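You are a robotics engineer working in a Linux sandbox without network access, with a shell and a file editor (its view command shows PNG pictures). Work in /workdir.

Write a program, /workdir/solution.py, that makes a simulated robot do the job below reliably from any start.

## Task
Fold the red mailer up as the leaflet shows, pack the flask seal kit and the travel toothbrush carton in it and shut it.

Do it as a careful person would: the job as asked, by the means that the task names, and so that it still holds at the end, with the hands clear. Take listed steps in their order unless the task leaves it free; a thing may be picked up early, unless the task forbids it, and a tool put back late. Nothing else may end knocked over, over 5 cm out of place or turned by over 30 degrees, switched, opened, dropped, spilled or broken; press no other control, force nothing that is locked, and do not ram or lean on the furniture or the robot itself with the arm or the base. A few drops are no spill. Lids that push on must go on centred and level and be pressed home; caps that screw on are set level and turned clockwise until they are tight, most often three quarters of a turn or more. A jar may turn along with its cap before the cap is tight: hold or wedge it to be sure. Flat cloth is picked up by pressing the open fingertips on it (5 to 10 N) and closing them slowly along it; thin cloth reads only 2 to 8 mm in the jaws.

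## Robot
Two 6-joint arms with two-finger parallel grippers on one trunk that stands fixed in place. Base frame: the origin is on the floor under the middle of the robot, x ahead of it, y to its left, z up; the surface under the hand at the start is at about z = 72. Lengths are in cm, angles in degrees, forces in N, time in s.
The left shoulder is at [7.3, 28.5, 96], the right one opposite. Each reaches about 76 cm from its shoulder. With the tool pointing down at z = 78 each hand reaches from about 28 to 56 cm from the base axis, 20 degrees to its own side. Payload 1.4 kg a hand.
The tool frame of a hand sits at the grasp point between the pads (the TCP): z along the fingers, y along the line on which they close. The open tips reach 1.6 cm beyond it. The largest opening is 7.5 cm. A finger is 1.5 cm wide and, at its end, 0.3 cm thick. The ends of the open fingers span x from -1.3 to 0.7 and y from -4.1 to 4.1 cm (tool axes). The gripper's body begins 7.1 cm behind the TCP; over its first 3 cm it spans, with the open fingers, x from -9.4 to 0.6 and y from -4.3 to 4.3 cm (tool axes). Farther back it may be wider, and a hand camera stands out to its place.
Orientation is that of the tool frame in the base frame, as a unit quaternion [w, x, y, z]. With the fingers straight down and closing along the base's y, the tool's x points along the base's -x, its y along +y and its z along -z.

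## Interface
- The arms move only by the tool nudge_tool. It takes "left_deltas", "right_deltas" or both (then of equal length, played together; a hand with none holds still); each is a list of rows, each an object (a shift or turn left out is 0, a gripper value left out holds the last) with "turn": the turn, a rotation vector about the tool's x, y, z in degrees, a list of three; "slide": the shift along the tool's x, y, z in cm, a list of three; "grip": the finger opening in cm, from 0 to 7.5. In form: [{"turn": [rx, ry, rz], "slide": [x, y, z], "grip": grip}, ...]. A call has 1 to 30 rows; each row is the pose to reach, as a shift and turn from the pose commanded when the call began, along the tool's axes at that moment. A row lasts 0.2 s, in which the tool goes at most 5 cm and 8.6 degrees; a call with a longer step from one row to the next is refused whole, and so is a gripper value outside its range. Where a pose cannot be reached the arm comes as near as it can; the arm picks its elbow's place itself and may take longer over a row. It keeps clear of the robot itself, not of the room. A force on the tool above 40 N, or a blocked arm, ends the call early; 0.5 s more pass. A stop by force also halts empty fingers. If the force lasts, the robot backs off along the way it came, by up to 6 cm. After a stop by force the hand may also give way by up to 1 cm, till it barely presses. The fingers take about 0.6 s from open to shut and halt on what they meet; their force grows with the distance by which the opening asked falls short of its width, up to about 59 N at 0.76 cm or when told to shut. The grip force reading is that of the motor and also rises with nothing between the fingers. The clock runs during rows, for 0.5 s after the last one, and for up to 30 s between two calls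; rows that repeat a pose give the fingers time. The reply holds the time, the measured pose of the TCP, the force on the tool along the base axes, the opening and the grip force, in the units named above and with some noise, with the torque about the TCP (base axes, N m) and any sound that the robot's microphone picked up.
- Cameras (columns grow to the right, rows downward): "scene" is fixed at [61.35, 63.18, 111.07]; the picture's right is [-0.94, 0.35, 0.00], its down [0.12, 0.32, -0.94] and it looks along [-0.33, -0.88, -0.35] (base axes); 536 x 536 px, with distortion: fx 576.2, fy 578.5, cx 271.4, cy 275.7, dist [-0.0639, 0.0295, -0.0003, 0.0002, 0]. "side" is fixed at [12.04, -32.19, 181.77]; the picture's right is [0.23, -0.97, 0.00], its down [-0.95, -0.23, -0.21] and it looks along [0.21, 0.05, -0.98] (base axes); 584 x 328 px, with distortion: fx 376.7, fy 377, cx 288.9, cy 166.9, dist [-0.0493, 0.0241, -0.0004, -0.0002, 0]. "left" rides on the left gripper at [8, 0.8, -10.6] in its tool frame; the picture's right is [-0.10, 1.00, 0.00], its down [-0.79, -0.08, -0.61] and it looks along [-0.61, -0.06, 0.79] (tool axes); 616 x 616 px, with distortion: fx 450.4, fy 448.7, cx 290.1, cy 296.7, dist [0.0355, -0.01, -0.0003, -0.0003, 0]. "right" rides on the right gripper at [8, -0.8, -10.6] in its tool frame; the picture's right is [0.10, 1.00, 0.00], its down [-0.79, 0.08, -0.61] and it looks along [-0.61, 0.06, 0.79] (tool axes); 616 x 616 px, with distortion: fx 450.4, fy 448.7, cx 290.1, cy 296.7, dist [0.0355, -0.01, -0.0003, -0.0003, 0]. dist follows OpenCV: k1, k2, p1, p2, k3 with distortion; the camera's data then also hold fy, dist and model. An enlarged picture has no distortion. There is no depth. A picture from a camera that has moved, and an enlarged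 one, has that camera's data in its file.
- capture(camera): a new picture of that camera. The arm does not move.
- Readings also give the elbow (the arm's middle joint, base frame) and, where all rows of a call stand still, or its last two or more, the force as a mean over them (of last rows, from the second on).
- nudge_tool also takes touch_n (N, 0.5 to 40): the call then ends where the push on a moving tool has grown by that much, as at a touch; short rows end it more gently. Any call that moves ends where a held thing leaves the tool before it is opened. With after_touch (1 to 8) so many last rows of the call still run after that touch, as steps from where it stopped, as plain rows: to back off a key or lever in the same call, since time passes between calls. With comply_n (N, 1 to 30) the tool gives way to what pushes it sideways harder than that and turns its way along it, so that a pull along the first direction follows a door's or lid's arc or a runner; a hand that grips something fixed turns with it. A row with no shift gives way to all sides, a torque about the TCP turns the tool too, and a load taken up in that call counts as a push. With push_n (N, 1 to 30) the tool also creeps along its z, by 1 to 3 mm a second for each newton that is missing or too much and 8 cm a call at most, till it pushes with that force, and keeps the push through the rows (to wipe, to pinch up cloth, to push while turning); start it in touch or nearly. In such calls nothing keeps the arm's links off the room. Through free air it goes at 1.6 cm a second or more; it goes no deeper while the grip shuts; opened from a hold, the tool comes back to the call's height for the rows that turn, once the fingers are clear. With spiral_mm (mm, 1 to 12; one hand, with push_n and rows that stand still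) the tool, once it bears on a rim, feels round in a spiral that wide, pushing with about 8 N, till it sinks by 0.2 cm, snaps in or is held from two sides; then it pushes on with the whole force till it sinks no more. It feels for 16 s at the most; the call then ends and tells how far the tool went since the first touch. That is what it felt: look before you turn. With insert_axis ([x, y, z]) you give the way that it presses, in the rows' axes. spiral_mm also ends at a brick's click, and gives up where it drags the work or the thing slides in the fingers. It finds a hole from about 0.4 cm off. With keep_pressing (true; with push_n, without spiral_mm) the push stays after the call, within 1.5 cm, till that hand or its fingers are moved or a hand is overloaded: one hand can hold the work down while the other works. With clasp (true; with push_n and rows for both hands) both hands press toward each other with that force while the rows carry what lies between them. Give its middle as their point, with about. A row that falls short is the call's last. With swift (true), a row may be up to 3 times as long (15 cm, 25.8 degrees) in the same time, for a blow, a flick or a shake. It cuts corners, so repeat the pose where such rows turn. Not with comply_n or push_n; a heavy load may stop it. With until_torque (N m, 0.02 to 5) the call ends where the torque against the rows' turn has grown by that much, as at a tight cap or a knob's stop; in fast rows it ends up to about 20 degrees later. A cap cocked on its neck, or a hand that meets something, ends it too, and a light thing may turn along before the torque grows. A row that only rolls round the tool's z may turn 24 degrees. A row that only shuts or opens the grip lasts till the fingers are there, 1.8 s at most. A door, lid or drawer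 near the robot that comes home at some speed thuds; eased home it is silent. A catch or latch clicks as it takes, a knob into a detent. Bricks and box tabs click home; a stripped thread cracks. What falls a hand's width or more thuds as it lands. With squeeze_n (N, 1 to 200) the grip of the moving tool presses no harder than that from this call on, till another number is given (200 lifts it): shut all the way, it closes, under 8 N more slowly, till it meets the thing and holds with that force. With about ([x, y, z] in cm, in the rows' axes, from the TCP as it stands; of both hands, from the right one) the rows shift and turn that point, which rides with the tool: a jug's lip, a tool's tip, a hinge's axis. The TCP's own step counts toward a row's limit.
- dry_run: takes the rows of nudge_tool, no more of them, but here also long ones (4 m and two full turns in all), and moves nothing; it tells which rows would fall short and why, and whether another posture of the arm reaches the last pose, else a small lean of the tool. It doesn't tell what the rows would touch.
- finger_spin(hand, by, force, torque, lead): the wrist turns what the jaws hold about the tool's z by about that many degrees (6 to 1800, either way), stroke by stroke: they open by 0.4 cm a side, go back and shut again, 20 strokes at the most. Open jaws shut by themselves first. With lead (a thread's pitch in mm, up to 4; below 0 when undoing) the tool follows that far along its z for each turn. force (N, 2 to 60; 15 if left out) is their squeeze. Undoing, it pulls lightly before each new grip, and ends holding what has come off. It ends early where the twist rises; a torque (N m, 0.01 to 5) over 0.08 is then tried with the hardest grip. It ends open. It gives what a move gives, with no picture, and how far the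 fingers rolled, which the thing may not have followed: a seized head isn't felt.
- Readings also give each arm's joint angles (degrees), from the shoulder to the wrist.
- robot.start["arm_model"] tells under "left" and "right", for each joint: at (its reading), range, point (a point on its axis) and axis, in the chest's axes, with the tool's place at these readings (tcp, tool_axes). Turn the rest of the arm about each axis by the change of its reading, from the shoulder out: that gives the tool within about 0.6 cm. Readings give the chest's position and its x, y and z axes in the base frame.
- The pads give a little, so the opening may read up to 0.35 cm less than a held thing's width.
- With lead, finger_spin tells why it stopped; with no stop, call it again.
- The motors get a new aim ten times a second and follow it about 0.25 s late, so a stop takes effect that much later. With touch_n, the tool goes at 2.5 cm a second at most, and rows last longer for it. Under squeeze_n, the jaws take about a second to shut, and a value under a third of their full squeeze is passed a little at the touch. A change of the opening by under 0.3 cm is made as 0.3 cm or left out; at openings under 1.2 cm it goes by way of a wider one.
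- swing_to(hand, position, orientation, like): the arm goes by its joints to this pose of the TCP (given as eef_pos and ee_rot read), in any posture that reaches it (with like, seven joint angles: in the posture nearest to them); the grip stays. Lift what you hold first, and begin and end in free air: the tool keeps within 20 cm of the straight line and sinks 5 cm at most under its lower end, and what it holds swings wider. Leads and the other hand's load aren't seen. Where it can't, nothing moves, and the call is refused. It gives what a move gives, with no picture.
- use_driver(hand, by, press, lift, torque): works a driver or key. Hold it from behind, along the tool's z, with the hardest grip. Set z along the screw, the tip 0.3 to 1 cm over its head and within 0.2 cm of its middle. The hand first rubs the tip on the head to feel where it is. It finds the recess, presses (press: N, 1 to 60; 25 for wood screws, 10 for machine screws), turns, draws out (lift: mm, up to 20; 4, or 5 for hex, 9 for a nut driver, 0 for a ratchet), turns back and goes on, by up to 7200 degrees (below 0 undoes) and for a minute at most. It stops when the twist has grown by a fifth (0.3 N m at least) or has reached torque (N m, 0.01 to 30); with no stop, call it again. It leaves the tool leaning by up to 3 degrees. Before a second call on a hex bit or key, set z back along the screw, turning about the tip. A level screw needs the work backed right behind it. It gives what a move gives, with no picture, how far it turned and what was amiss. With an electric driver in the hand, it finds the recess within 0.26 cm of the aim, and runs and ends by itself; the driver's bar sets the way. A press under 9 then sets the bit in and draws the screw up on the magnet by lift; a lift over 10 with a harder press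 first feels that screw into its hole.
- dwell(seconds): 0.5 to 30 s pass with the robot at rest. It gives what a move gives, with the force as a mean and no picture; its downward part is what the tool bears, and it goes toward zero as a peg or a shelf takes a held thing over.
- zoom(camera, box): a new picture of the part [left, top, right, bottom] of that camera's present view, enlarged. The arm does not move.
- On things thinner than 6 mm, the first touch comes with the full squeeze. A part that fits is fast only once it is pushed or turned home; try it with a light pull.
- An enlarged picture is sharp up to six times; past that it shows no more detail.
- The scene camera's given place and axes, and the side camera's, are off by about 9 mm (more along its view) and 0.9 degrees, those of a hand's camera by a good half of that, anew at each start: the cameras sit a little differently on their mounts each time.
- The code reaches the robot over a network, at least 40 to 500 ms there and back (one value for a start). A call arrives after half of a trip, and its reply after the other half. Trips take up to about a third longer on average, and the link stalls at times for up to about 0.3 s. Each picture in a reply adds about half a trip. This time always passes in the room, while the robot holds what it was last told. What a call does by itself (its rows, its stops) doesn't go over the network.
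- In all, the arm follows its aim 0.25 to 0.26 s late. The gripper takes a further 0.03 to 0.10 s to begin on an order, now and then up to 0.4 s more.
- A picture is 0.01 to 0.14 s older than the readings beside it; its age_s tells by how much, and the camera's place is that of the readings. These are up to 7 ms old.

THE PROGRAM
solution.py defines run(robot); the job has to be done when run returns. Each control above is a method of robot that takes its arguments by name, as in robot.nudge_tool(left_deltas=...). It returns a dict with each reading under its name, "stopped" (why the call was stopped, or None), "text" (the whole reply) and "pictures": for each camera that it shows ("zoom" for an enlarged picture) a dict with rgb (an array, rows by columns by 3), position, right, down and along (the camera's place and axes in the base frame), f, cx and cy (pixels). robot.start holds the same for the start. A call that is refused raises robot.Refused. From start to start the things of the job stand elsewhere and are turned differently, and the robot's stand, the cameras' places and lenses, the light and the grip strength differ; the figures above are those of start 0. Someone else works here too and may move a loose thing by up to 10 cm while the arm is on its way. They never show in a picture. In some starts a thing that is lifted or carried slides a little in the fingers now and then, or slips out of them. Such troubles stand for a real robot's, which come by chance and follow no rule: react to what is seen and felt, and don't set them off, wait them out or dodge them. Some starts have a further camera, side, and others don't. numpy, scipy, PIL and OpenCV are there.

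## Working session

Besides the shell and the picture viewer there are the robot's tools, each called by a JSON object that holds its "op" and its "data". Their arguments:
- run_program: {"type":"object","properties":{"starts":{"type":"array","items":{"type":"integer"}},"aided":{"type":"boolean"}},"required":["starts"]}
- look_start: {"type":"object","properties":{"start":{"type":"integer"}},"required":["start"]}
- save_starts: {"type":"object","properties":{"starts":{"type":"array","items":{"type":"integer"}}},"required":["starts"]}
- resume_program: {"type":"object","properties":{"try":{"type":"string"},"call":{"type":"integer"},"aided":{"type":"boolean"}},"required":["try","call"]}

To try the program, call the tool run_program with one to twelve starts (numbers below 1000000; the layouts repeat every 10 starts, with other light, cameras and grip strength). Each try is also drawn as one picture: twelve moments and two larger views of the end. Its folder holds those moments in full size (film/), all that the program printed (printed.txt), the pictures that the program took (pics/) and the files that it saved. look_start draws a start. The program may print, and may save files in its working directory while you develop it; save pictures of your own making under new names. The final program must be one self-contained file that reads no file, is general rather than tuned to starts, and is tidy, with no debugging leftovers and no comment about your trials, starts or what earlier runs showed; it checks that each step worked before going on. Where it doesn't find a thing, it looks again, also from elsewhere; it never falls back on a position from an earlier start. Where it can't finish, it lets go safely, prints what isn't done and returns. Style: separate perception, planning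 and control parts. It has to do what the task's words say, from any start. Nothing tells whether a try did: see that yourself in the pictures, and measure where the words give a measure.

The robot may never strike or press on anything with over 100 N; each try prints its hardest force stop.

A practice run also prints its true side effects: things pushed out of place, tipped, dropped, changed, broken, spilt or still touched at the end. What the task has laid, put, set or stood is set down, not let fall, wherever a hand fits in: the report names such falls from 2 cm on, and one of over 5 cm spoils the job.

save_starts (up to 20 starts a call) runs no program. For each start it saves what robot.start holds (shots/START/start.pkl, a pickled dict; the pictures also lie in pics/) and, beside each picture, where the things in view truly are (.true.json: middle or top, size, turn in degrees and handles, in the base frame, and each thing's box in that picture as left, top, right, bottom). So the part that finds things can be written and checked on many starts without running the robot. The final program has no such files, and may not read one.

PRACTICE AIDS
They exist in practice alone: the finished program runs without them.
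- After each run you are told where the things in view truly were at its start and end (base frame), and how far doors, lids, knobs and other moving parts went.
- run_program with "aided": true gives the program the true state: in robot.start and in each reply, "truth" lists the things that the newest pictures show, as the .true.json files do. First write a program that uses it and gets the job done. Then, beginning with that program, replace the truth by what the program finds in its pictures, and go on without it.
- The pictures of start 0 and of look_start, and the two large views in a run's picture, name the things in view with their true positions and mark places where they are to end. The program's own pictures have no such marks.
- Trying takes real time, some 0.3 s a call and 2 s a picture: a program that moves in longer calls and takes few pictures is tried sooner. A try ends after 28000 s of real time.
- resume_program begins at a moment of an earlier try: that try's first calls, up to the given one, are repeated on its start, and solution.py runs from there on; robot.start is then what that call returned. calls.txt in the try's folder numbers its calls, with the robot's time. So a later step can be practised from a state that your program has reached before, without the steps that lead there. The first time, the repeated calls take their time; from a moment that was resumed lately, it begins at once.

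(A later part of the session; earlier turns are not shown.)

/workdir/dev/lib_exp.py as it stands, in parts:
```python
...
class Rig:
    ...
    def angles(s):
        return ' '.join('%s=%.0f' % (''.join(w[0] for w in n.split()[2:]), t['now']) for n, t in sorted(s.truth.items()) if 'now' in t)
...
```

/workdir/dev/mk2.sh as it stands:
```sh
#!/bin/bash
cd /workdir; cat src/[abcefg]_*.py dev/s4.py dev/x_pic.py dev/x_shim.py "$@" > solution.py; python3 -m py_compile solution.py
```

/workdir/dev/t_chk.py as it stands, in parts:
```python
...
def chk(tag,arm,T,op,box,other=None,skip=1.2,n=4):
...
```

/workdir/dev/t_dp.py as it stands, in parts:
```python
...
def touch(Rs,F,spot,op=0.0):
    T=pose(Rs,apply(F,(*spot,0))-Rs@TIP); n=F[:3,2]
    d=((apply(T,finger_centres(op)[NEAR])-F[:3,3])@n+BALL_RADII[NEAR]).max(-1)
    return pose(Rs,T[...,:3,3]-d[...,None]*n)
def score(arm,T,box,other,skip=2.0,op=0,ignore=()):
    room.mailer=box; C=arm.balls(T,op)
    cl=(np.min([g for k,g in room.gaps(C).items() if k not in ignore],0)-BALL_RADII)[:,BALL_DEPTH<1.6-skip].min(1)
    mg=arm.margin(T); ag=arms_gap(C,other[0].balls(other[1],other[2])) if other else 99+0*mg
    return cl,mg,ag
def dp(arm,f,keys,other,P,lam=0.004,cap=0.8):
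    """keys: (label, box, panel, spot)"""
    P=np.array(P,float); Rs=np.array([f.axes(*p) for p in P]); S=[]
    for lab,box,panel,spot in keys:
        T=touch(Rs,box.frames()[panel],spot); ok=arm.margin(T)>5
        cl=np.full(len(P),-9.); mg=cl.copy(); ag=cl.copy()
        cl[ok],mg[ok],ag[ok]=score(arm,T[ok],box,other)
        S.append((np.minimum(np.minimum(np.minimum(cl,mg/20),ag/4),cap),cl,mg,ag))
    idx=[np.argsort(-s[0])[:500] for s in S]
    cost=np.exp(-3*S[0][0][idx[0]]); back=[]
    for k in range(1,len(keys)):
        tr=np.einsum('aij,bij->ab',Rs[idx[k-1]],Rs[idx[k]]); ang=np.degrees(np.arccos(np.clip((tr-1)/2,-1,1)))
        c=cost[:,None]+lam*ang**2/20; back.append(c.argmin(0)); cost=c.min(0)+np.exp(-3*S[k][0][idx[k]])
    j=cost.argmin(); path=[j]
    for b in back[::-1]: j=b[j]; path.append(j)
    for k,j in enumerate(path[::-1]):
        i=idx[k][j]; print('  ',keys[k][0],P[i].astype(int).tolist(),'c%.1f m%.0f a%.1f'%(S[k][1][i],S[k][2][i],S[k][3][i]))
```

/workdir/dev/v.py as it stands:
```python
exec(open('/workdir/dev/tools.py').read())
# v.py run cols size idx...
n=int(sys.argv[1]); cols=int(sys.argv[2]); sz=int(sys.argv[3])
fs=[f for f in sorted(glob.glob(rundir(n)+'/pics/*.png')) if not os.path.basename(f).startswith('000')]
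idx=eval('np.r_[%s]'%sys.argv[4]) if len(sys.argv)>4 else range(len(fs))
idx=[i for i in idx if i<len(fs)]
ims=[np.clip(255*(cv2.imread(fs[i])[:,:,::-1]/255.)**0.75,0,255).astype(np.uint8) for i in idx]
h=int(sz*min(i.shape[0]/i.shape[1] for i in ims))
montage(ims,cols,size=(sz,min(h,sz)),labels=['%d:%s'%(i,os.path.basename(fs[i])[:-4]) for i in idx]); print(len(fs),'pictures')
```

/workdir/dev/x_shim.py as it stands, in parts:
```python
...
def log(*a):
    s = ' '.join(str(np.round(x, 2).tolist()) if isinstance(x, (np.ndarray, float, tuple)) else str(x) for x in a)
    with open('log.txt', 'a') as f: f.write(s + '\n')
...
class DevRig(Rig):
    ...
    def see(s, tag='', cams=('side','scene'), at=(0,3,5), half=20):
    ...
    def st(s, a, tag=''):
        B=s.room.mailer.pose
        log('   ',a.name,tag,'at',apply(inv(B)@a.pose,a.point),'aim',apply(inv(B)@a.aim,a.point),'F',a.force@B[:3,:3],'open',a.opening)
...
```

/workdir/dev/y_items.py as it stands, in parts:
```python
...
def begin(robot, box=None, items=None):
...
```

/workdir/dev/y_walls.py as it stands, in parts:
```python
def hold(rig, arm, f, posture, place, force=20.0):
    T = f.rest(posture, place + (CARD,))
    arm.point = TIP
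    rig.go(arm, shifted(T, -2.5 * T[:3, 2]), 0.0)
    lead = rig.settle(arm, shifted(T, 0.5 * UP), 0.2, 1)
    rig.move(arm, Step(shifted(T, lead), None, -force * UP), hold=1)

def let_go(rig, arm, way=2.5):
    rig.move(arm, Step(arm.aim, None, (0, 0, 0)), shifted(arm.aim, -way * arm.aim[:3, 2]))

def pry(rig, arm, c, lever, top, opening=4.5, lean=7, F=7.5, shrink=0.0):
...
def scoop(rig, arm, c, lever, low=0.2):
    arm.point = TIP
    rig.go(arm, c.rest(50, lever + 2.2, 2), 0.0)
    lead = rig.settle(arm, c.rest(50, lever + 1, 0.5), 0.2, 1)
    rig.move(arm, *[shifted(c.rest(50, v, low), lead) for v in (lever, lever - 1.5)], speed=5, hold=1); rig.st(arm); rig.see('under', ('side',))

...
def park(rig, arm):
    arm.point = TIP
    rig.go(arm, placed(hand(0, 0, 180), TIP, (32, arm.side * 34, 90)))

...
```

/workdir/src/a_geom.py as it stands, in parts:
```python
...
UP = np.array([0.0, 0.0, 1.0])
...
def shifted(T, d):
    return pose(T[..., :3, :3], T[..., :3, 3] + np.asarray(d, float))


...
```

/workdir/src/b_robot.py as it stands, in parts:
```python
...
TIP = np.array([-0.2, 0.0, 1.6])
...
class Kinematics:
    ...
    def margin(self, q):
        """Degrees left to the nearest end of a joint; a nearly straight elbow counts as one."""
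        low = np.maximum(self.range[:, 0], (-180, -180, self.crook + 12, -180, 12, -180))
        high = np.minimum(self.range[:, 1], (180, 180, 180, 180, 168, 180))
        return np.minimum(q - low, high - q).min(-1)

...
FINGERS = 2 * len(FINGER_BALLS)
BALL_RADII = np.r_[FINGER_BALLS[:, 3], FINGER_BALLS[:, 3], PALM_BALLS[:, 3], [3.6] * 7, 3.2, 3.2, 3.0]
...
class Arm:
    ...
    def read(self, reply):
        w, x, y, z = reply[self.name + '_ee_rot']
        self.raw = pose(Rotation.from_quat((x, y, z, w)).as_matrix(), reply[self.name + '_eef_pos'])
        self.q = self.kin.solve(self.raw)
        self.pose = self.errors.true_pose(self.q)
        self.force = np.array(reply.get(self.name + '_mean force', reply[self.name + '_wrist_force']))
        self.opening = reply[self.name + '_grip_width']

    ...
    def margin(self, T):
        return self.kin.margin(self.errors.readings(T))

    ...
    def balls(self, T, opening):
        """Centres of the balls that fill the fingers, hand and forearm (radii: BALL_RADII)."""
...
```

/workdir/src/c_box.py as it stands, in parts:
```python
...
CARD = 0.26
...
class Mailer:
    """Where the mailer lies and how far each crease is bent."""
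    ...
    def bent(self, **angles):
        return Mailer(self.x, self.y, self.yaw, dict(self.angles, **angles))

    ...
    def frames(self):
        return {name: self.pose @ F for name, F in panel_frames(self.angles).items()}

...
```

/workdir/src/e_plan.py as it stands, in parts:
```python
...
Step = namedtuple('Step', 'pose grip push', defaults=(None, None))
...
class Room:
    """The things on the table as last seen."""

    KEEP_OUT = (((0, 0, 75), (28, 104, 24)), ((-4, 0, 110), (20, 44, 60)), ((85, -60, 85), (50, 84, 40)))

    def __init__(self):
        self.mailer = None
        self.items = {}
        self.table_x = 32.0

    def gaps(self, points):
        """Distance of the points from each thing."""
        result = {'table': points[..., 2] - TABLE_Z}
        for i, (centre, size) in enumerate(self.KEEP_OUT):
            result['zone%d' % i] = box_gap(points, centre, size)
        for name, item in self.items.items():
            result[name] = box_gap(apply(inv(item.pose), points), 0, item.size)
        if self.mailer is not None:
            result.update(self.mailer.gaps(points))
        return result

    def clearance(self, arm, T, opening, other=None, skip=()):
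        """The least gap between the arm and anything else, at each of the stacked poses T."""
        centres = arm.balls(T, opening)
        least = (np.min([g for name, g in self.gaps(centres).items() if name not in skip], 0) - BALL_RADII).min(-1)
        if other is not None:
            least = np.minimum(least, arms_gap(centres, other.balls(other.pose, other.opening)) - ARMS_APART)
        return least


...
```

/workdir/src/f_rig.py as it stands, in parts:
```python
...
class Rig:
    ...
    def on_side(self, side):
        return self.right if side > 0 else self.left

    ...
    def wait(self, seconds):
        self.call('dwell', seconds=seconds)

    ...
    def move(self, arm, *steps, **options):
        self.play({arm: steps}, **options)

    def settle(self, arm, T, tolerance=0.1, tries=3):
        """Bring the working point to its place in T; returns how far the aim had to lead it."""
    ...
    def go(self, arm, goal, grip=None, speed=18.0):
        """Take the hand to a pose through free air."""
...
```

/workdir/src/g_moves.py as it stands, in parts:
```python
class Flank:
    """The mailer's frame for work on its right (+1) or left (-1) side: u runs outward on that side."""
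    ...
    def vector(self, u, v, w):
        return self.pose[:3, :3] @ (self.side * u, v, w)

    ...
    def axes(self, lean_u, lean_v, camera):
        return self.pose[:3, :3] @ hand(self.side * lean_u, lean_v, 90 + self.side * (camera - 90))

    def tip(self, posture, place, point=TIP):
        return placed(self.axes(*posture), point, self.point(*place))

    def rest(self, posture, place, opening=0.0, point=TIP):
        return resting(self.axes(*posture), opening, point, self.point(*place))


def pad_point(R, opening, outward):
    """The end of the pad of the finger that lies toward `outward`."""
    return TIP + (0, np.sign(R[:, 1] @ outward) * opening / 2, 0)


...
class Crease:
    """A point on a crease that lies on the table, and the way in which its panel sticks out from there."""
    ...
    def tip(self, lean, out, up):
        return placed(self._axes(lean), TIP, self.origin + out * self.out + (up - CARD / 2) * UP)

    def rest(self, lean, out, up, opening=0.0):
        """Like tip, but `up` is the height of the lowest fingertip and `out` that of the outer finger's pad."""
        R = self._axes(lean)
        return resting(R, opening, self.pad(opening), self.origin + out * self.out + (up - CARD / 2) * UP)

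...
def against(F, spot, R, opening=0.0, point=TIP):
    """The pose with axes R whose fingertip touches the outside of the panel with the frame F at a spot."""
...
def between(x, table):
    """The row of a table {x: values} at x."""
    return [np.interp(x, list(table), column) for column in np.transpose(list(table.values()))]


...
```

```bash
cd /workdir; tail -3 runs/039_start4/calls.txt; cat > dev/y_ears.py <<'EOF'

EAR_POSTURES = {
    'back': {0: (64, -16, -135), 20: (64, -8, -120), 45: (64, -16, -120), 70: (64, -16, -120), 95: (64, -24, -120), 120: (64, -24, -120), 140: (64, -32, -120)},
    'front': {20: (56, -32, -135), 45: (56, -24, -135), 70: (56, -16, -135), 95: (56, -8, -135)}}
def ear(rig, side, wall, top=146, wait=8):
    arm = rig.on_side(side); box = rig.room.mailer; f = Flank(box, side); name = wall + '_ear' + f.letter
    spot = (side * 12.9, 8.6 if wall == 'back' else -8.6); arm.point = TIP
    def at(a, force=0.0, off=0.0):
        F = box.bent(**{name: a}).frames()[name]
        return Step(shifted(against(F, spot, f.axes(*between(a, EAR_POSTURES[wall]))), -off * F[:3, 2]), None, force * F[:3, 2])
    a0 = box.angles[name]
    T = at(a0, 0, 1.0).pose
    rig.go(arm, shifted(T, -3.5 * T[:3, 2]), 0.0)
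    rig.settle(arm, T, 0.2, 1); rig.st(arm); rig.see('behind', ('side',))
    rig.move(arm, *[at(a, 2.4) for a in np.linspace(a0, 70, 5)], speed=6, hold=2); rig.st(arm); rig.see('70', ('side',))
    rig.move(arm, *[at(a, 2.4) for a in np.linspace(70, top, 6)], speed=6, hold=2); rig.st(arm); rig.see('top', ('side', 'scene'))
    rig.wait(wait)
    rig.move(arm, *[at(a) for a in np.linspace(top, 60, 6)[1:]], speed=8)
    rig.move(arm, shifted(arm.aim, -4 * arm.aim[:3, 2])); rig.see(name, ('side',))

def ears(rig, side):
    holder = rig.on_side(-side); park(rig, rig.on_side(side))
    hold(rig, holder, Flank(rig.room.mailer, -side), (25, -25, -90), (3, 0)); rig.see('held', ('side',))
    ear(rig, side, 'back'); ear(rig, side, 'front')
    let_go(rig, holder, 8)
EOF
python3 - <<'EOF'
import re
s=open('/workdir/dev/y_walls.py').read()
s=s.replace("rig.go(arm, shifted(T, -2.5 * T[:3, 2]), 0.0)\n    lead = rig.settle(arm, shifted(T, 0.5 * UP), 0.2, 1)","rig.go(arm, shifted(T, 2.5 * UP), 0.0)\n    lead = rig.settle(arm, shifted(T, 0.5 * UP), 0.2, 1)")
s=s.replace("rig.move(arm, Step(arm.aim, None, (0, 0, 0)), shifted(arm.aim, -way * arm.aim[:3, 2]))","rig.move(arm, Step(arm.aim, None, (0, 0, 0)), shifted(arm.aim, 2 * UP), shifted(arm.aim, 2 * UP - (way - 2) * arm.aim[:3, 2]))")
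open('/workdir/dev/y_walls.py','w').write(s)
EOF
cat > dev/e15.py <<'EOF'

def run(robot):
    rig = begin(robot, Mailer(40.6, 0, -90, dict(front=80, back=81, back_earR=-9, back_earL=-9)), dict(kit=(56.2, 40.2, -168), carton=(42, -41.6, 180)))
    try:
        ears(rig, 1); ears(rig, -1); rig.see('end')
    except Trouble as e:
        log('TROUBLE', e); rig.see('end')
EOF
dev/mk2.sh dev/y_items.py dev/y_drag.py dev/y_walls.py dev/y_ears.py dev/e15.py && python3 dev/mock2.py 4 400
```

```text
114 251.1 s nudge_tool
115 251.2 s zoom
116 251.2 s zoom
eft  at [-12.99, -7.67, 3.45] aim [-12.94, -7.64, 3.34] F [0.2, -0.3, -0.1] open 0.0
#59 behind box 40.6 0.0 -90 
    left  at [-10.51, -2.37, 4.76] aim [-10.99, -2.72, 4.06] F [0.2, -0.3, -0.1] open 0.0
#61 70 box 40.6 0.0 -90 
    left  at [-6.7, -4.4, 3.85] aim [-7.09, -3.28, 3.96] F [0.2, -0.3, -0.1] open 0.0
#64 top box 40.6 0.0 -90 
#68 front_earL box 40.6 0.0 -90 
#71 end box 40.6 0.0 -90 

ok 71 calls 141 s robot 1 s cpu
```

{"op": "resume_program", "data": {"try": "039_start4", "call": 114, "aided": true}}

```text
start 4: the program ran to its end; ended at 296 s after 23 calls; force stops 0; side effects: spares mailer is still touched; picture: runs/040_start4/film.png
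truly, at the start (base frame, cm): red mailer middle [45.6, 6.1, 72.1], turned -102.0 degrees; flask seal kit middle [56.2, 40.2, 72.9], turned -168.0 degrees; red mailer inside top [46.0, 6.0, 72.3], turned -102.0 degrees; travel toothbrush carton middle [52.6, -21.5, 72.9], turned -156.0 degrees; red mailer right inner wall middle [41.3, -13.3, 72.1], turned to -0.0 degrees (shut 90.0, open 0.0); red mailer right wall top middle [42.0, -10.0, 72.1], turned to -0.0 degrees (shut 90.0, open 0.0); red mailer left inner wall middle [49.9, 25.5, 72.1], turned to -0.0 degrees (shut 90.0, open 0.0)
truly, at the end (base frame, cm): red mailer middle [40.6, -0.1, 72.1], turned -90.0 degrees; flask seal kit middle [56.2, 40.2, 72.9], turned -168.0 degrees; red mailer inside top [41.0, -0.1, 72.3], turned -90.0 degrees; travel toothbrush carton middle [42.0, -41.6, 72.9], turned -180.0 degrees; red mailer front wall middle [34.9, -0.1, 75.2], turned to 79.8 degrees (shut 90.0, open 0.0); red mailer right front ear middle [35.0, -11.9, 75.1], turned to -1.1 degrees (shut 90.0, open 0.0); red mailer back wall middle [47.0, 0.0, 75.1], turned to 66.6 degrees (shut 90.0, open 0.0); red mailer left front ear middle [34.8, 11.6, 75.1], turned to -1.1 degrees (shut 90.0, open 0.0); red mailer left outer wall middle [40.5, 12.9, 72.2], turned to 0.0 degrees (shut 90.0, open 0.0); red mailer left back ear middle [47.2, 11.7, 74.8], turned to -9.2 degrees (shut 90.0, open 0.0); red mailer left wall top middle [40.5, 16.4, 72.2], turned to -0.0 degrees (shut 90.0, open 0.0); red mailer right wall top middle [40.7, -16.6, 72.2], turned to 0.0 degrees (shut 90.0, open 0.0); red mailer right inner wall middle [40.7, -19.9, 72.2], turned to -0.0 degrees (shut 90.0, open 0.0); red mailer right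 outer wall middle [40.7, -13.1, 72.2], turned to 0.3 degrees (shut 90.0, open 0.0); red mailer lid middle [50.2, 0.0, 82.5], turned to 0.5 degrees (shut 90.0, open 0.0); red mailer right back ear middle [45.0, -9.9, 75.8], turned to 81.2 degrees (shut 90.0, open 0.0)
truly, parts that move: red mailer right inner wall turns from 90 (shut) to 0 (open) degrees: -0 at the start, -0 to -0 on the way, -0 at the end; red mailer right wall top turns from 90 (shut) to 0 (open) degrees: -0 at the start, -0 to -0 on the way, 0 at the end; red mailer left inner wall turns from 90 (shut) to 0 (open) degrees: -0 at the start, -0 to -0 on the way, -0 at the end; red mailer front wall turns from 90 (shut) to 0 (open) degrees: -0 at the start, -0 to 136.8 on the way, 79.8 at the end; red mailer right lid wing turns from 90 (shut) to 0 (open) degrees: 0 at the start, 0 to 0 on the way, 0 at the end; red mailer tuck flap turns from 90 (shut) to 0 (open) degrees: 0 at the start, 0 to 1.3 on the way, 0.9 at the end; red mailer right front ear turns from 90 (shut) to 0 (open) degrees: 0 at the start, -4.2 to 0 on the way, -1.1 at the end; red mailer left front ear turns from 90 (shut) to 0 (open) degrees: 0 at the start, -4.2 to 0 on the way, -1.1 at the end
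```

```bash
cd /workdir; dev/lg
```

```text
   item kit [56.2, 40.2, 72.9] -168.0 0 [7.5, 5.2, 1.8]
   item carton [42.0, -41.6, 72.9] -180.0 0 [12.5, 3.2, 1.8]
#7 held box 40.6 0.0 -90 back=81 back_earL=-9 back_earR=-9 front=80 front_earL=-1 front_earR=-1
    right  at [12.76, 8.83, 3.72] aim [12.3, 7.82, 2.6] F [2.4, -2.2, 7.0] open 0.0
#11 behind box 40.6 0.0 -90 back=81 back_earL=-9 back_earR=-9 front=80 front_earL=-1
    right  at [10.86, 2.19, 4.02] aim [11.18, 2.69, 3.99] F [1.47, 2.78, -3.74] open 0.0
#13 70 box 40.6 -0.1 -90 back=87 back_earL=-9 back_earR=79 front=80 front_earL=-1 front_earR=-1
    right  at [6.89, 3.84, 4.08] aim [6.81, 3.45, 3.88] F [1.46, 0.54, 2.13] open 0.0
#16 top box 40.6 -0.1 -90 back=67 back_earL=-9 back_earR=137 front=80 front_earL=-1 front_earR=-1
#20 back_earR box 40.6 -0.1 -90 back=67 back_earL=-9 back_earR=81 front=80 front_earL=-1 front_earR=-1
>> 21 right hand out of reach, approached as far as the arm can: row 22 (row 22: the arm would meet the robot's body; short by 0.8 cm and 0.0 degrees)
TROUBLE the move ended early: out of reach
#23 end box 40.6 -0.1 -90 back=67 back_earL=-9 back_earR=81 front=80 front_earL=-1 front_earR=-1
```

```bash
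cd /workdir; cat > /tmp/t1.py <<'EOF'
exec(open('/workdir/dev/t_dp.py').read())
exec(open('/workdir/dev/y_ears.py').read())
box=Mailer(40.6,0,-90,dict(front=80,back=81,back_earR=-9)); f=Flank(box,1)
for wall in ('front','back'):
  name=wall+'_earR'; spot=(12.9,8.6 if wall=='back' else -8.6)
  for a in (0,45,95,140):
    b=box.bent(**{name:a}); F=b.frames()[name]
    T=against(F,spot,f.axes(*between(a,EAR_POSTURES[wall])))
    if a==0:
        T1=shifted(T,-F[:3,2]); T2=shifted(T1,-3.5*T[:3,2]); chk('pre',R,T2,0,b); chk('beh',R,T1,0,b)
        C=R.balls(T2,0); g=room.gaps(C)['zone0']-BALL_RADII; i=g.argmin(); print(i-FINGERS,g[i],C[i],BALL_RADII[i], C[-10:])
    chk(wall+str(a),R,T,0,b)
EOF
python3 /tmp/t1.py; python3 dev/v.py 40 3 520 '1,3,4'
```

```text
pre        m  16 q[ -6  47 159 -66  34  60] | zone0:2.4(cam) table:3.2(palm) front_earR:3.6(f1) innerR:4.2(f7) | tip front_earR:3.0 table:4.4 
beh        m  12 q[  1  54 155 -76  39  69] | front_earR:0.9(f1) table:1.7(palm) innerR:1.7(f7) outerR:3.1(f4) | tip front_earR:1.0 table:2.9 
25 2.3932190121453574 [ 18.29 -20.89  83.18] 1.9 [[ 27.26 -32.43 113.91]
 [ 26.36 -32.32 109.8 ]
 [ 25.47 -32.22 105.7 ]
 [ 24.58 -32.12 101.59]
 [ 23.68 -32.02  97.48]
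 [ 22.79 -31.92  93.38]
 [ 21.9  -31.82  89.27]
 [ 30.41 -32.79  86.76]
 [ 32.7  -33.06  88.67]
 [ 26.92 -32.39  88.65]]
front0     m  15 q[  1  53 153 -73  39  69] | front_earR:0.1(f1) table:1.9(palm) innerR:1.9(f7) outerR:3.0(f1) | tip front_earR:-0.0 outerR:2.9 
front45    m  26 q[  2  46 142 -45  38  66] | front_earR:0.6(f1) innerR:2.2(f7) table:2.4(f7) topR:3.3(f4) | tip front_earR:-0.0 front:2.7 
front95    m  24 q[  6  46 125 -11  36  61] | front_earR:0.8(f1) innerR:1.6(f7) table:1.9(f7) front:2.7(f1) | tip front_earR:0.0 front:2.6 
front140   m  26 q[ 10  46 127 -19  38  68] | front_earR:0.5(f1) front:1.5(f3) innerR:1.5(f7) topR:1.6(f7) | tip front_earR:-0.0 front:1.9 
pre        m  13 q[ -5  58 101   2  25  51] | table:1.3(palm) back_earR:2.4(f1) zone2:2.4(arm) innerR:4.1(f7) | tip back_earR:1.6 table:4.1 
beh        m  15 q[ -1  61 101  -9  27  60] | table:-0.1(palm) back_earR:0.6(f2) zone2:2.1(arm) innerR:2.3(palm) | tip back_earR:1.0 table:2.7 
25 21.20421390525643 [ 37.1  -24.    84.97] 1.9 [[ 30.31 -32.31 109.94]
 [ 32.67 -32.54 106.47]
 [ 35.03 -32.76 102.99]
 [ 37.39 -32.98  99.52]
 [ 39.75 -33.21  96.05]
 [ 42.11 -33.43  92.58]
 [ 44.47 -33.66  89.11]
 [ 51.53 -34.33  83.69]
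 [ 54.36 -34.61  84.65]
 [ 48.94 -34.09  86.72]]
back0      m  15 q[ -1  60 104 -11  27  60] | back_earR:-0.2(f1) table:0.0(palm) innerR:2.0(palm) outerR:2.9(f4) | tip back_earR:-0.0 table:2.9 
back45     m  16 q[  0  55 113 -16  28  47] | back_earR:0.4(f1) table:1.9(palm) innerR:2.5(palm) topR:3.1(f4) | tip back_earR:0.0 outerR:3.2 
back95     m  21 q[  5  54 126 -47  33  61] | back_earR:0.9(f1) innerR:2.2(palm) table:2.4(palm) back:2.7(f1) | tip back_earR:0.0 back:2.7 
back140    m  22 q[  9  58 128 -66  40  70] | back_earR:0.6(f1) back:1.3(f2) wingR:1.6(f5) lid:1.9(f3) | tip back_earR:-0.0 back:1.6 
8 pictures
```

View /workdir/runs/040_start4/film.png

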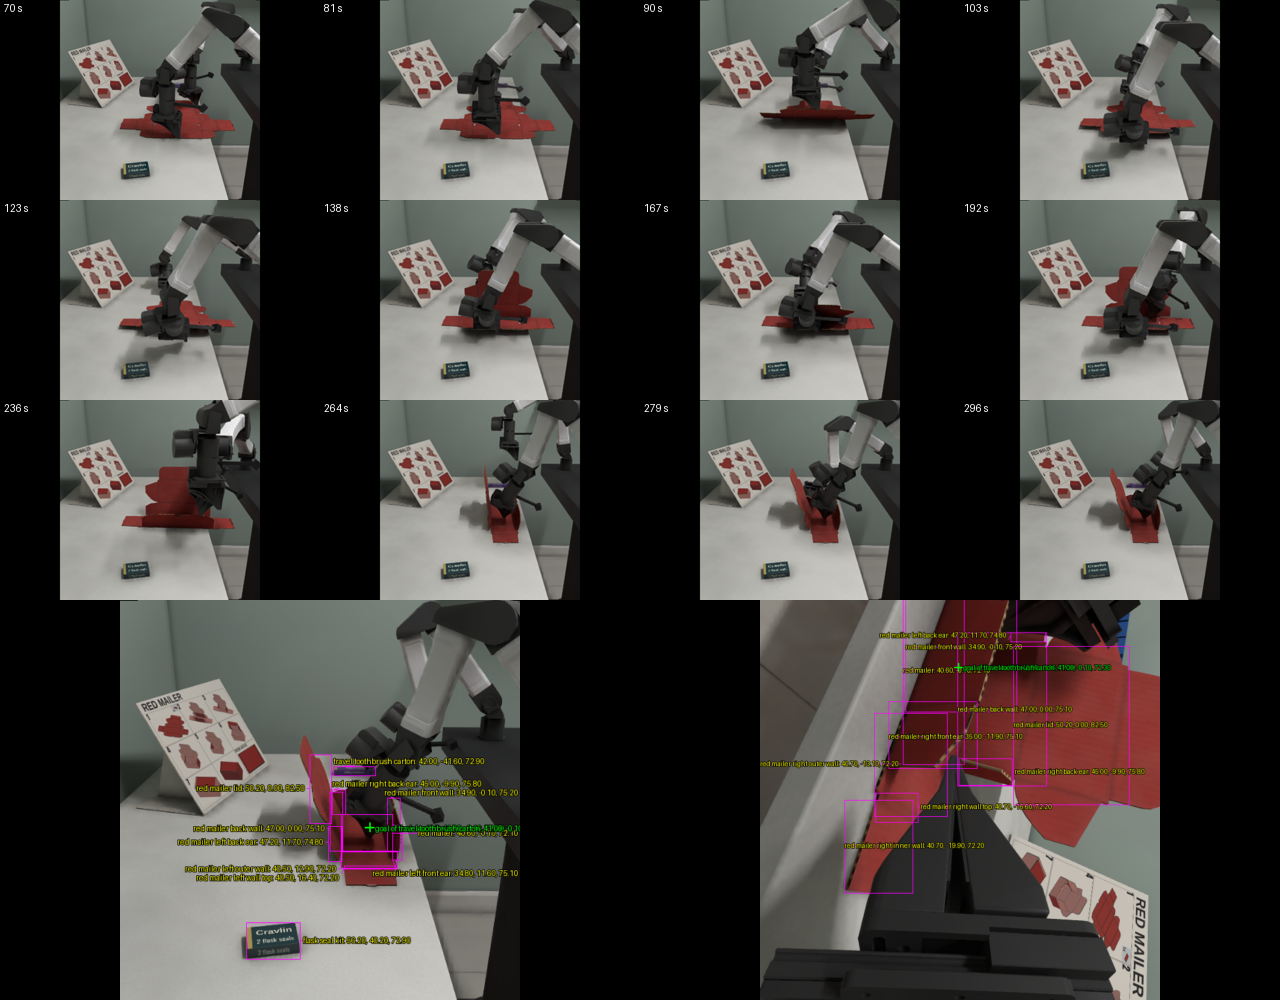

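```bash
cd /workdir; sed -i 's/KEEP_OUT = (((0, 0, 75), (28, 104, 24))/KEEP_OUT = (((0, 0, 75), (34.4, 108, 30))/' src/e_plan.py
cat > dev/t_dp2.py <<'EOF'
exec(open('/workdir/dev/t_dp.py').read())
def dp2(arm,f,keys,other,P,lam=0.004,cap=1.2,mdiv=18):
    """keys: (label, box, panel, spots, off)"""
    P=np.array(P,float); Rs0=np.array([f.axes(*p) for p in P]); S=[]
    for lab,box,panel,spots,off in keys:
        F=box.frames()[panel]
        T=np.concatenate([shifted(touch(Rs0,F,s),-off*F[:3,2]) for s in spots]); ok=arm.margin(T)>8
        cl=np.full(len(T),-9.); mg=cl.copy(); ag=cl.copy()
        I=np.flatnonzero(ok)
        for ch in np.array_split(I,len(I)//1500+1): cl[ch],mg[ch],ag[ch]=score(arm,T[ch],box,other)
        S.append((np.minimum(np.minimum(np.minimum(cl,mg/mdiv),ag/4),cap),cl,mg,ag,np.repeat(np.array(spots,float),len(P),0)))
    idx=[np.argsort(-s[0])[:900] for s in S]; n=len(P)
    cost=np.exp(-3*S[0][0][idx[0]]); back=[]
    for k in range(1,len(keys)):
        tr=np.einsum('aij,bij->ab',Rs0[idx[k-1]%n],Rs0[idx[k]%n]); ang=np.degrees(np.arccos(np.clip((tr-1)/2,-1,1)))
        ds=np.linalg.norm(S[k-1][4][idx[k-1]][:,None]-S[k][4][idx[k]][None],axis=-1)
        c=cost[:,None]+lam*ang**2/20+0.03*ds; back.append(c.argmin(0)); cost=c.min(0)+np.exp(-3*S[k][0][idx[k]])
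    j=cost.argmin(); path=[j]
    for b in back[::-1]: j=b[j]; path.append(j)
    for k,j in enumerate(path[::-1]):
        i=idx[k][j]; print('  ',keys[k][0],P[i%n].astype(int).tolist(),S[k][4][i],'c%.1f m%.0f a%.1f'%(S[k][1][i],S[k][2][i],S[k][3][i]))
EOF
cat > /tmp/t1.py <<'EOF'
exec(open('/workdir/dev/t_dp2.py').read())
P=list(itertools.product(range(0,65,8),range(-40,41,8),range(-180,180,15)))
for x in (41,43):
  box=Mailer(x,0,-90,dict(front=80,back=78)); f=Flank(box,1)
  other=(L,Flank(box,-1).rest((25,-25,-90),(3,0,CARD)),0); chk('hold',*other,box)
  for wall,s in (('back',1),('front',-1)):
    name=wall+'_earR'; b0=box.bent(back_earR=80) if s<0 else box
    print(x,wall); dp2(R,f,[(a,b0.bent(**{name:a}),name,[(12.9,s*8.6),(12.6,s*9.5)],off) for a,off in ((-5,1),(-5,0),(20,0),(45,0),(70,0),(95,0),(120,0),(140,0))],other,P,lam=0.001)
EOF
time python3 /tmp/t1.py
```

```text
hold       m  54 q[ 31  39 121 -15  82  34] | base:0.8(f1) table:1.0(f1) lid:1.2(f7) wingL:1.3(f7) | tip base:0.0 table:0.3 
41 back
   -5 [40, -8, -180] [12.6  9.5] c0.6 m20 a16.5
   -5 [32, 0, -180] [12.6  9.5] c0.5 m21 a14.6
   20 [40, 0, -165] [12.6  9.5] c0.7 m38 a16.3
   45 [48, 0, -150] [12.6  9.5] c1.0 m30 a15.6
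   70 [48, -8, -150] [12.6  9.5] c1.2 m31 a14.4
   95 [48, -16, -150] [12.6  9.5] c1.4 m34 a12.9
   120 [48, -24, -150] [12.6  9.5] c1.3 m34 a11.4
   140 [48, -32, -150] [12.6  9.5] c1.2 m29 a10.6
41 front
   -5 [24, -24, -135] [12.6 -9.5] c1.2 m22 a16.3
   -5 [24, -32, -135] [12.6 -9.5] c1.0 m17 a16.0
   20 [32, -32, -135] [12.6 -9.5] c1.0 m20 a15.7
   45 [48, -24, -135] [12.6 -9.5] c1.1 m31 a14.9
   70 [56, -16, -135] [12.6 -9.5] c1.3 m25 a13.8
   95 [56, -8, -135] [12.6 -9.5] c1.3 m24 a12.6
   120 [56, 0, -135] [12.6 -9.5] c1.3 m23 a11.4
   140 [56, 8, -135] [12.6 -9.5] c1.1 m21 a10.5
hold       m  59 q[ 30  42 116 -12  81  33] | base:0.8(f1) table:1.0(f1) lid:1.2(f7) wingL:1.3(f7) | tip base:0.0 table:0.3 
43 back
   -5 [40, -16, -180] [12.6  9.5] c0.4 m16 a16.2
   -5 [32, -8, -180] [12.6  9.5] c0.4 m19 a14.4
   20 [32, -8, -180] [12.6  9.5] c0.6 m19 a14.5
   45 [40, 0, -180] [12.6  9.5] c0.9 m23 a15.5
   70 [40, 0, -165] [12.6  9.5] c1.2 m36 a14.4
   95 [40, -8, -165] [12.6  9.5] c1.3 m30 a13.0
   120 [40, -16, -165] [12.6  9.5] c1.2 m24 a11.5
   140 [32, -24, -165] [12.6  9.5] c1.1 m21 a10.0
43 front
   -5 [24, -32, -105] [12.6 -9.5] c1.3 m23 a16.5
   -5 [32, -32, -105] [12.6 -9.5] c0.9 m23 a16.3
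   20 [40, -32, -105] [12.6 -9.5] c1.1 m26 a16.0
   45 [48, -24, -105] [12.6 -9.5] c1.2 m36 a15.1
   70 [56, -16, -105] [12.6 -9.5] c1.2 m26 a13.9
   95 [56, -8, -105] [12.6 -9.5] c1.2 m24 a12.7
   120 [56, 0, -105] [12.6 -9.5] c1.2 m23 a11.5
   140 [56, 0, -105] [12.6 -9.5] c1.0 m23 a10.7
real	0m29.894s
user	0m25.707s
sys	0m3.953s
```

```bash
cd /workdir; python3 - <<'EOF'
s=open('/workdir/dev/y_ears.py').read()
a=s.index("EAR_POSTURES = {"); b=s.index("def ear(")
s=s[:a]+"""EAR_POSTURES = {
    'back': {-5: (36, -6, -180), 20: (40, 0, -168), 45: (46, 0, -156), 70: (46, -6, -153), 140: (46, -30, -153)},
    'front': {-5: (26, -28, -125), 20: (34, -30, -125), 45: (48, -24, -125), 70: (55, -16, -125), 140: (55, 5, -125)}}
"""+s[b:]
s=s.replace("(side * 12.9, 8.6 if wall == 'back' else -8.6)","(side * 12.6, 9.4 if wall == 'back' else -9.4)")
s=s.replace("rig.go(arm, shifted(T, -3.5 * T[:3, 2]), 0.0)","rig.go(arm, shifted(T, f.vector(3, 0, 0.5)), 0.0)")
s=s.replace("rig.move(arm, shifted(arm.aim, -4 * arm.aim[:3, 2]))","rig.move(arm, shifted(arm.aim, f.vector(3, 0, 1)))")
s+='''
SIDE_POSTURES = {45: (50, -10, -90), 90: (35, -12, -90), 135: (15, -15, -90), 175: (0, -15, -90)}
def side_wall(rig, side):
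    arm, holder = rig.on_side(side), rig.on_side(-side); park(rig, arm)
    hold(rig, holder, Flank(rig.room.mailer, -side), (25, -25, -90), (3, 0))
    box = rig.see('held', ('side',)); f = Flank(box, side); k = f.letter
    c = Crease(f, (9.84, -2.4), (1, 0), -90)
    pry(rig, arm, c, 13.1, 36, F=8, opening=2.5, lean=9); rig.see('pried', ('side',))
    scoop(rig, arm, c, 13.0, 0.3)
    def at(a):
        total = max(a - 90, 0)
        F = box.bent(**{'outer' + k: min(a, 90), 'top' + k: 0.6 * total, 'inner' + k: 0.4 * total}).frames()['inner' + k]
        R = f.axes(*between(a, SIDE_POSTURES)); opening = np.interp(a, (125, 170), (0, 7.4))
        T = against(F, (side * 20.4, -2.4), R, opening, pad_point(R, opening, f.vector(-1, 0, 0)))
        return Step(T, opening, np.interp(a, (80, 100), (1.5, 3.3)) * F[:3, 2] + np.interp(a, (90, 130), (0, 1.5)) * side * F[:3, 0])
    for a0, a1 in ((12, 90), (90, 130), (130, 175)):
        rig.move(arm, *map(at, np.linspace(a0, a1, 7)), speed=6, hold=2); rig.st(arm); rig.see('a%d' % a1, ('side', arm.name))
    def over(w, opening): return Step(f.tip((0, -15, -90), (9.65, -2.4, w)), opening, -3 * UP)
    rig.move(arm, over(5, 7.4), speed=5, hold=2); rig.st(arm); rig.see('w5', ('side', arm.name))
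    rig.move(arm, over(3, 6.0), speed=5, hold=2); rig.st(arm); rig.see('w3', ('side', arm.name))
    rig.move(arm, over(3, 2.5), speed=5, hold=3); rig.st(arm); rig.see('2.5', ('side', arm.name))
    rig.move(arm, Step(arm.aim, 0.0, (0, 0, 0)), hold=5, squeeze_n=25); rig.st(arm); rig.see('pinched', ('side', arm.name))
    rig.move(arm, Step(arm.aim, 3.0), hold=3, squeeze_n=200); rig.st(arm); rig.see('open', ('side', arm.name))
    rig.move(arm, shifted(arm.aim, -7 * arm.aim[:3, 2]))
    let_go(rig, holder, 8); rig.see('side done')
'''
open('/workdir/dev/y_ears.py','w').write(s)
EOF
cat > dev/e15.py <<'EOF'

def run(robot):
    rig = begin(robot, Mailer(40.6, 0, -90, dict(front=80, back=81, back_earR=-9, back_earL=-9)), dict(kit=(56.2, 40.2, -168), carton=(42, -41.6, 180)))
    mock = robot.__class__.__name__ == 'Mock'
    def fake(**k):
        if mock: rig.room.mailer = rig.room.mailer.bent(**k)
    try:
        ears(rig, 1); ears(rig, -1); fake(back_earR=80, back_earL=80, front_earR=80, front_earL=80); rig.see('ears done'); side_wall(rig, 1)
    except Trouble as e:
        log('TROUBLE', e); rig.see('end')
EOF
dev/mk2.sh dev/y_items.py dev/y_drag.py dev/y_walls.py dev/y_ears.py dev/e15.py && python3 dev/mock2.py 4 1400
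```

```text
-0.3, -0.1] open 0.0
#62 70 box 40.6 0.0 -90 
    left  at [-6.9, -4.72, 4.46] aim [-7.29, -3.65, 4.71] F [0.2, -0.3, -0.1] open 0.0
#65 top box 40.6 0.0 -90 
#69 front_earL box 40.6 0.0 -90 
#72 ears done box 40.6 0.0 -90 
#78 held box 40.6 0.0 -90 
   pry 36 46.2 -2.27 [0.1, 0.1, -0.6]
#85 top box 40.6 0.0 -90 
#87 pried box 40.6 0.0 -90 
    right  at [21.36, -2.14, 0.85] aim [21.52, -2.2, 0.62] F [-0.1, 0.1, -0.6] open 0.0
#92 under box 40.6 0.0 -90 
    right  at [9.32, -2.32, 11.46] aim [10.2, -2.4, 10.69] F [-0.1, 0.1, -0.6] open 0.0
#95 a90 box 40.6 0.0 -90 
    right  at [6.42, -2.45, 10.13] aim [7.9, -2.38, 9.89] F [-0.1, 0.1, -0.6] open 0.82
#98 a130 box 40.6 0.0 -90 
    right  at [8.84, -2.88, 6.76] aim [9.46, -2.4, 7.43] F [-0.1, 0.1, -0.6] open 7.4
#101 a175 box 40.6 0.0 -90 
    right  at [10.32, -3.16, 4.0] aim [9.65, -2.4, 5.0] F [-0.1, 0.1, -0.6] open 7.4
#104 w5 box 40.6 0.0 -90 
    right  at [10.29, -3.22, 2.02] aim [9.65, -2.4, 3.0] F [-0.1, 0.1, -0.6] open 6.0
#107 w3 box 40.6 0.0 -90 
    right  at [10.29, -3.22, 2.02] aim [9.65, -2.4, 3.0] F [-0.1, 0.1, -0.6] open 2.5
#110 2.5 box 40.6 0.0 -90 
    right  at [9.88, -2.54, 2.66] aim [9.65, -2.4, 3.0] F [-0.1, 0.1, -0.6] open 0.0
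#113 pinched box 40.6 0.0 -90 
    right  at [9.88, -2.54, 2.66] aim [9.65, -2.4, 3.0] F [-0.1, 0.1, -0.6] open 3.0
#116 open box 40.6 0.0 -90 
#120 side done box 40.6 0.0 -90 

ok 120 calls 208 s robot 1 s cpu
```

{"op": "resume_program", "data": {"try": "039_start4", "call": 114, "aided": true}}

```text
start 4: the program ran to its end; ended at 439 s after 115 calls; force stops 0; side effects: none; picture: runs/041_start4/film.png
truly, at the start (base frame, cm): red mailer middle [45.6, 6.1, 72.1], turned -102.0 degrees; flask seal kit middle [56.2, 40.2, 72.9], turned -168.0 degrees; red mailer inside top [46.0, 6.0, 72.3], turned -102.0 degrees; travel toothbrush carton middle [52.6, -21.5, 72.9], turned -156.0 degrees; red mailer right inner wall middle [41.3, -13.3, 72.1], turned to -0.0 degrees (shut 90.0, open 0.0); red mailer right wall top middle [42.0, -10.0, 72.1], turned to -0.0 degrees (shut 90.0, open 0.0); red mailer left inner wall middle [49.9, 25.5, 72.1], turned to -0.0 degrees (shut 90.0, open 0.0)
truly, at the end (base frame, cm): red mailer middle [42.6, 0.0, 72.1], turned -87.0 degrees; flask seal kit middle [56.2, 40.2, 72.9], turned -168.0 degrees; red mailer inside top [43.0, 0.0, 72.3], turned -87.0 degrees; travel toothbrush carton middle [42.0, -41.6, 72.9], turned -180.0 degrees; red mailer left front ear middle [36.9, 11.3, 75.3], turned to 22.2 degrees (shut 90.0, open 0.0); red mailer right front ear middle [37.6, -12.0, 75.1], turned to 7.0 degrees (shut 90.0, open 0.0); red mailer front wall middle [36.7, -0.3, 75.2], turned to 75.9 degrees (shut 90.0, open 0.0); red mailer right back ear middle [46.4, -9.7, 75.4], turned to 80.3 degrees (shut 90.0, open 0.0); red mailer right lid wing middle [49.7, -10.7, 83.3], turned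 to -0.1 degrees (shut 90.0, open 0.0); red mailer left lid wing middle [48.6, 11.3, 83.3], turned to 0.1 degrees (shut 90.0, open 0.0); red mailer left back ear middle [47.0, 11.9, 75.2], turned to 11.9 degrees (shut 90.0, open 0.0); red mailer left outer wall middle [41.9, 13.0, 72.2], turned to 0.0 degrees (shut 90.0, open 0.0); red mailer lid middle [49.2, 0.3, 83.4], turned to -0.8 degrees (shut 90.0, open 0.0); red mailer back wall middle [48.1, 0.3, 75.3], turned to 83.0 degrees (shut 90.0, open 0.0); red mailer right outer wall middle [43.3, -13.0, 72.2], turned to 0.0 degrees (shut 90.0, open 0.0); red mailer right wall top middle [43.4, -16.4, 72.3], turned to 28.6 degrees (shut 90.0, open 0.0)
truly, parts that move: red mailer right inner wall turns from 90 (shut) to 0 (open) degrees: -0 at the start, -0 to 15.2 on the way, 1.3 at the end; red mailer right wall top turns from 90 (shut) to 0 (open) degrees: -0 at the start, -0 to 56.1 on the way, 28.6 at the end; red mailer left inner wall turns from 90 (shut) to 0 (open) degrees: -0 at the start, -0 to -0 on the way, 0 at the end; red mailer right front ear turns from 90 (shut) to 0 (open) degrees: -1.1 at the start, -1.1 to 17.6 on the way, 7 at the end; red mailer front wall turns from 90 (shut) to 0 (open) degrees: 79.8 at the start, 75.9 to 100.6 on the way, 75.9 at the end; red mailer right outer wall turns from 90 (shut) to 0 (open) degrees: 0.3 at the start, -0.9 to 4.3 on the way, 0 at the end; red mailer right lid wing turns from 90 (shut) to 0 (open) degrees: 0 at the start, -0.1 to 0 on the way, -0.1 at the end; red mailer right back ear turns from 90 (shut) to 0 (open) degrees: -9.2 at the start, -9.2 to 136.2 on the way, 80.3 at the end
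```

```bash
cd /workdir; dev/lg | sed 's/front_ear/fe/g; s/back_ear/be/g'
```

```text
   item kit [56.2, 40.2, 72.9] -168.0 0 [7.5, 5.2, 1.8]
   item carton [42.0, -41.6, 72.9] -180.0 0 [12.5, 3.2, 1.8]
#8 held box 40.6 0.0 -90 back=81 beL=-9 beR=-9 front=80 feL=-1 feR=-1
    right  at [12.26, 7.93, 4.0] aim [12.28, 7.98, 4.0] F [-0.2, -0.1, 1.2] open 0.0
#11 behind box 40.6 0.0 -90 back=81 beL=-9 beR=-9 front=80 feL=-1
    right  at [10.89, 2.75, 4.63] aim [11.16, 3.12, 4.74] F [2.02, 3.39, -2.78] open 0.0
#13 70 box 40.6 0.0 -90 back=87 beL=-9 beR=78 front=80 feL=-1 feR=-1
    right  at [7.04, 4.25, 4.94] aim [7.09, 3.83, 4.63] F [1.21, 0.44, 1.08] open 0.0
#16 top box 40.6 0.0 -90 back=67 beL=-9 beR=136 front=80 feL=-1 feR=-1
#20 beR box 40.6 -0.1 -90 back=67 beL=-9 beR=80 front=80 feL=-1 feR=-1
    right  at [12.57, -7.87, 3.9] aim [12.56, -7.88, 3.96] F [0.9, 0.1, -2.4] open 0.0
#24 behind box 40.6 -0.1 -90 back=67 beL=-9 beR=80 front=80 feL=-1 feR=-1
    right  at [10.7, -3.88, 5.1] aim [10.85, -3.14, 4.81] F [1.69, -5.68, 4.75] open 0.0
#26 70 box 41.0 0.0 -87 back=67 beL=-9 beR=80 front=98 feL=-1 feR=18
    right  at [9.08, -4.17, 5.52] aim [7.17, -4.45, 4.72] F [16.7, -4.74, 10.41] open 0.0
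#29 top box 41.7 0.4 -84 back=67 beL=-9 beR=80 front=101 feL=-1 feR=17
#33 feR box 41.7 0.4 -84 back=67 beL=-9 beR=80 front=81 feL=-1 feR=7
#39 held box 41.7 0.3 -84 back=67 beL=-9 beR=80 front=81 feL=-1 feR=7
    left  at [-12.2, 8.99, 3.18] aim [-12.25, 8.98, 3.14] F [-0.8, -1.83, 2.5] open 0.0
#42 behind box 41.7 0.3 -84 back=67 beL=-9 beR=80 front=81 feR=7
    left  at [-11.44, 5.26, 4.99] aim [-11.19, 4.31, 5.08] F [-2.79, 4.57, -2.3] open 0.0
#44 70 box 41.7 0.3 -84 back=88 beL=26 beR=80 front=81 feL=-1 feR=7
    left  at [-9.28, 7.88, 5.39] aim [-7.08, 4.98, 4.81] F [-9.07, -0.18, 4.72] open 0.0
#47 top box 42.0 0.1 -85 back=80 beL=13 beR=80 front=81 feL=-1 feR=7 lid=-1
#51 beL box 41.5 0.3 -82 back=85 beL=12 beR=80 front=81 feL=-1 feR=7
    left  at [-12.49, -7.79, 4.23] aim [-12.74, -7.74, 4.19] F [0.82, 0.09, -1.3] open 0.0
#55 behind box 41.5 0.4 -82 back=85 beL=12 beR=80 front=81 feL=-1 feR=7
    left  at [-10.64, -4.5, 4.48] aim [-10.75, -3.03, 4.76] F [-1.35, -5.44, 3.07] open 0.0
#57 70 box 41.5 0.4 -82 back=85 beL=12 beR=80 front=95 feL=29 feR=7
    left  at [-7.76, -4.91, 4.32] aim [-7.2, -3.55, 4.68] F [-4.87, -3.7, 3.3] open 0.0
#60 top box 42.4 -0.1 -87 back=83 beL=12 beR=80 front=94 feL=42 feR=7
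#64 feL box 42.5 -0.1 -87 back=83 beL=12 beR=80 front=82 feL=22 feR=7
#67 ears done box 42.5 0.1 -87 back=83 beL=12 beR=80 front=81 feL=22 feR=7
#74 held box 42.5 0.1 -87 back=83 beL=12 beR=80 front=81 feL=22 feR=7
   pry 36 40.28 -2.32 [1.1, -0.6, -2.6]
#80 top box 42.5 0.1 -87 back=83 beL=12 beR=80 front=76 feL=22 feR=8 innerR=15 outerR=4 topR=56
#82 pried box 42.5 0.1 -87 back=83 beL=12 front=76 feL=22 feR=7 topR=24
    right  at [21.32, -2.53, 0.53] aim [21.46, -2.38, 0.64] F [3.66, 4.92, -4.2] open 0.0
#87 under box 42.5 0.0 -87 back=83 beL=12 beR=80 front=76 feL=22 feR=7 topR=24
    right  at [9.13, -2.45, 11.06] aim [10.1, -2.39, 10.69] F [0.44, -0.0, -2.03] open 0.0
#90 a90 box 42.5 0.0 -87 back=83 beL=12 beR=80 front=76 feL=22 feR=7 topR=29
    right  at [6.31, -2.53, 10.15] aim [7.8, -2.38, 9.89] F [1.89, -4.3, 0.32] open 0.81
#93 a130 box 42.5 0.0 -87 back=83 beL=12 beR=80 front=76 feL=22 feR=7
    right  at [8.71, -2.97, 6.78] aim [9.36, -2.39, 7.43] F [3.06, -3.46, 1.13] open 7.37
#96 a175 box 42.5 0.0 -87 back=83 beL=12 beR=80 front=76 feL=22 feR=7 innerR=1 topR=29
    right  at [10.05, -3.35, 4.06] aim [9.55, -2.39, 5.0] F [0.46, -1.93, 1.37] open 7.37
#99 w5 box 42.5 0.0 -87 back=83 beL=12 beR=80 front=76 feL=22 feR=7 innerR=1 topR=29
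    right  at [10.05, -3.28, 2.22] aim [9.55, -2.39, 3.0] F [-0.35, 0.83, 1.65] open 5.97
#102 w3 box 42.5 0.0 -87 back=83 beL=12 beR=80 front=76 feL=22 feR=7 innerR=1 topR=29
    right  at [10.13, -3.21, 2.18] aim [9.55, -2.39, 3.0] F [-0.68, 0.74, 0.43] open 2.47
#105 2.5 box 42.5 0.0 -87 back=83 beL=12 beR=80 front=76 feL=22 feR=7 innerR=1 topR=29
    right  at [9.82, -2.75, 2.34] aim [9.55, -2.39, 3.0] F [-0.3, 0.93, -0.82] open 0.0
#108 pinched box 42.5 0.0 -87 back=83 beL=12 beR=80 front=76 feL=22 feR=7 innerR=1 topR=29
    right  at [9.85, -2.73, 2.34] aim [9.55, -2.39, 3.0] F [-0.63, 0.7, -0.49] open 3.0
#111 open box 42.5 0.0 -87 back=83 beL=12 beR=80 front=76 feL=22 feR=7 innerR=1 topR=29
#115 side done box 42.6 0.0 -87 back=83 beL=12 beR=80 front=76 feL=22 feR=7 topR=29
```

```bash
cd /workdir; python3 - <<'EOF'
s=open('/workdir/dev/y_ears.py').read()
s=s.replace("""        F = box.bent(**{name: a}).frames()[name]
""","""        F = box.bent(**{name: a, wall: np.interp(a, (a0, a0 + 15, 50, 95, 140), (box.angles[wall], 98, 99, 87, 68))}).frames()[name]
""")
s=s.replace("""    rig.move(arm, *[at(a, 2.4) for a in np.linspace(a0, 70, 5)], speed=6, hold=2); rig.st(arm); rig.see('70', ('side',))
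    rig.move(arm, *[at(a, 2.4) for a in np.linspace(70, top, 6)], speed=6, hold=2); rig.st(arm); rig.see('top', ('side', 'scene'))
""","""    for b0, b1 in ((a0, 40), (40, 90), (90, top)):
        rig.move(arm, *[at(a, 2.4) for a in np.linspace(b0, b1, 5)], speed=6, hold=2); rig.st(arm); rig.see('%d' % b1, ('side',))
""")
s=s.replace("pry(rig, arm, c, 13.1, 36, F=8,","pry(rig, arm, c, 13.1, 36, F=6,")
s=s.replace("(side * 12.6, 9.4 if wall == 'back' else -9.4)","(side * 12.7, 9.3 if wall == 'back' else -9.3)")
open('/workdir/dev/y_ears.py','w').write(s)
EOF
sed -i "s/; side_wall(rig, 1)//" dev/e15.py
dev/mk2.sh dev/y_items.py dev/y_drag.py dev/y_walls.py dev/y_ears.py dev/e15.py && python3 dev/mock2.py 4 100
```

```text
open 0.0
#69 146 box 40.6 0.0 -90 
#73 front_earL box 40.6 0.0 -90 
#76 ears done box 40.6 0.0 -90 

ok 76 calls 148 s robot 1 s cpu
```

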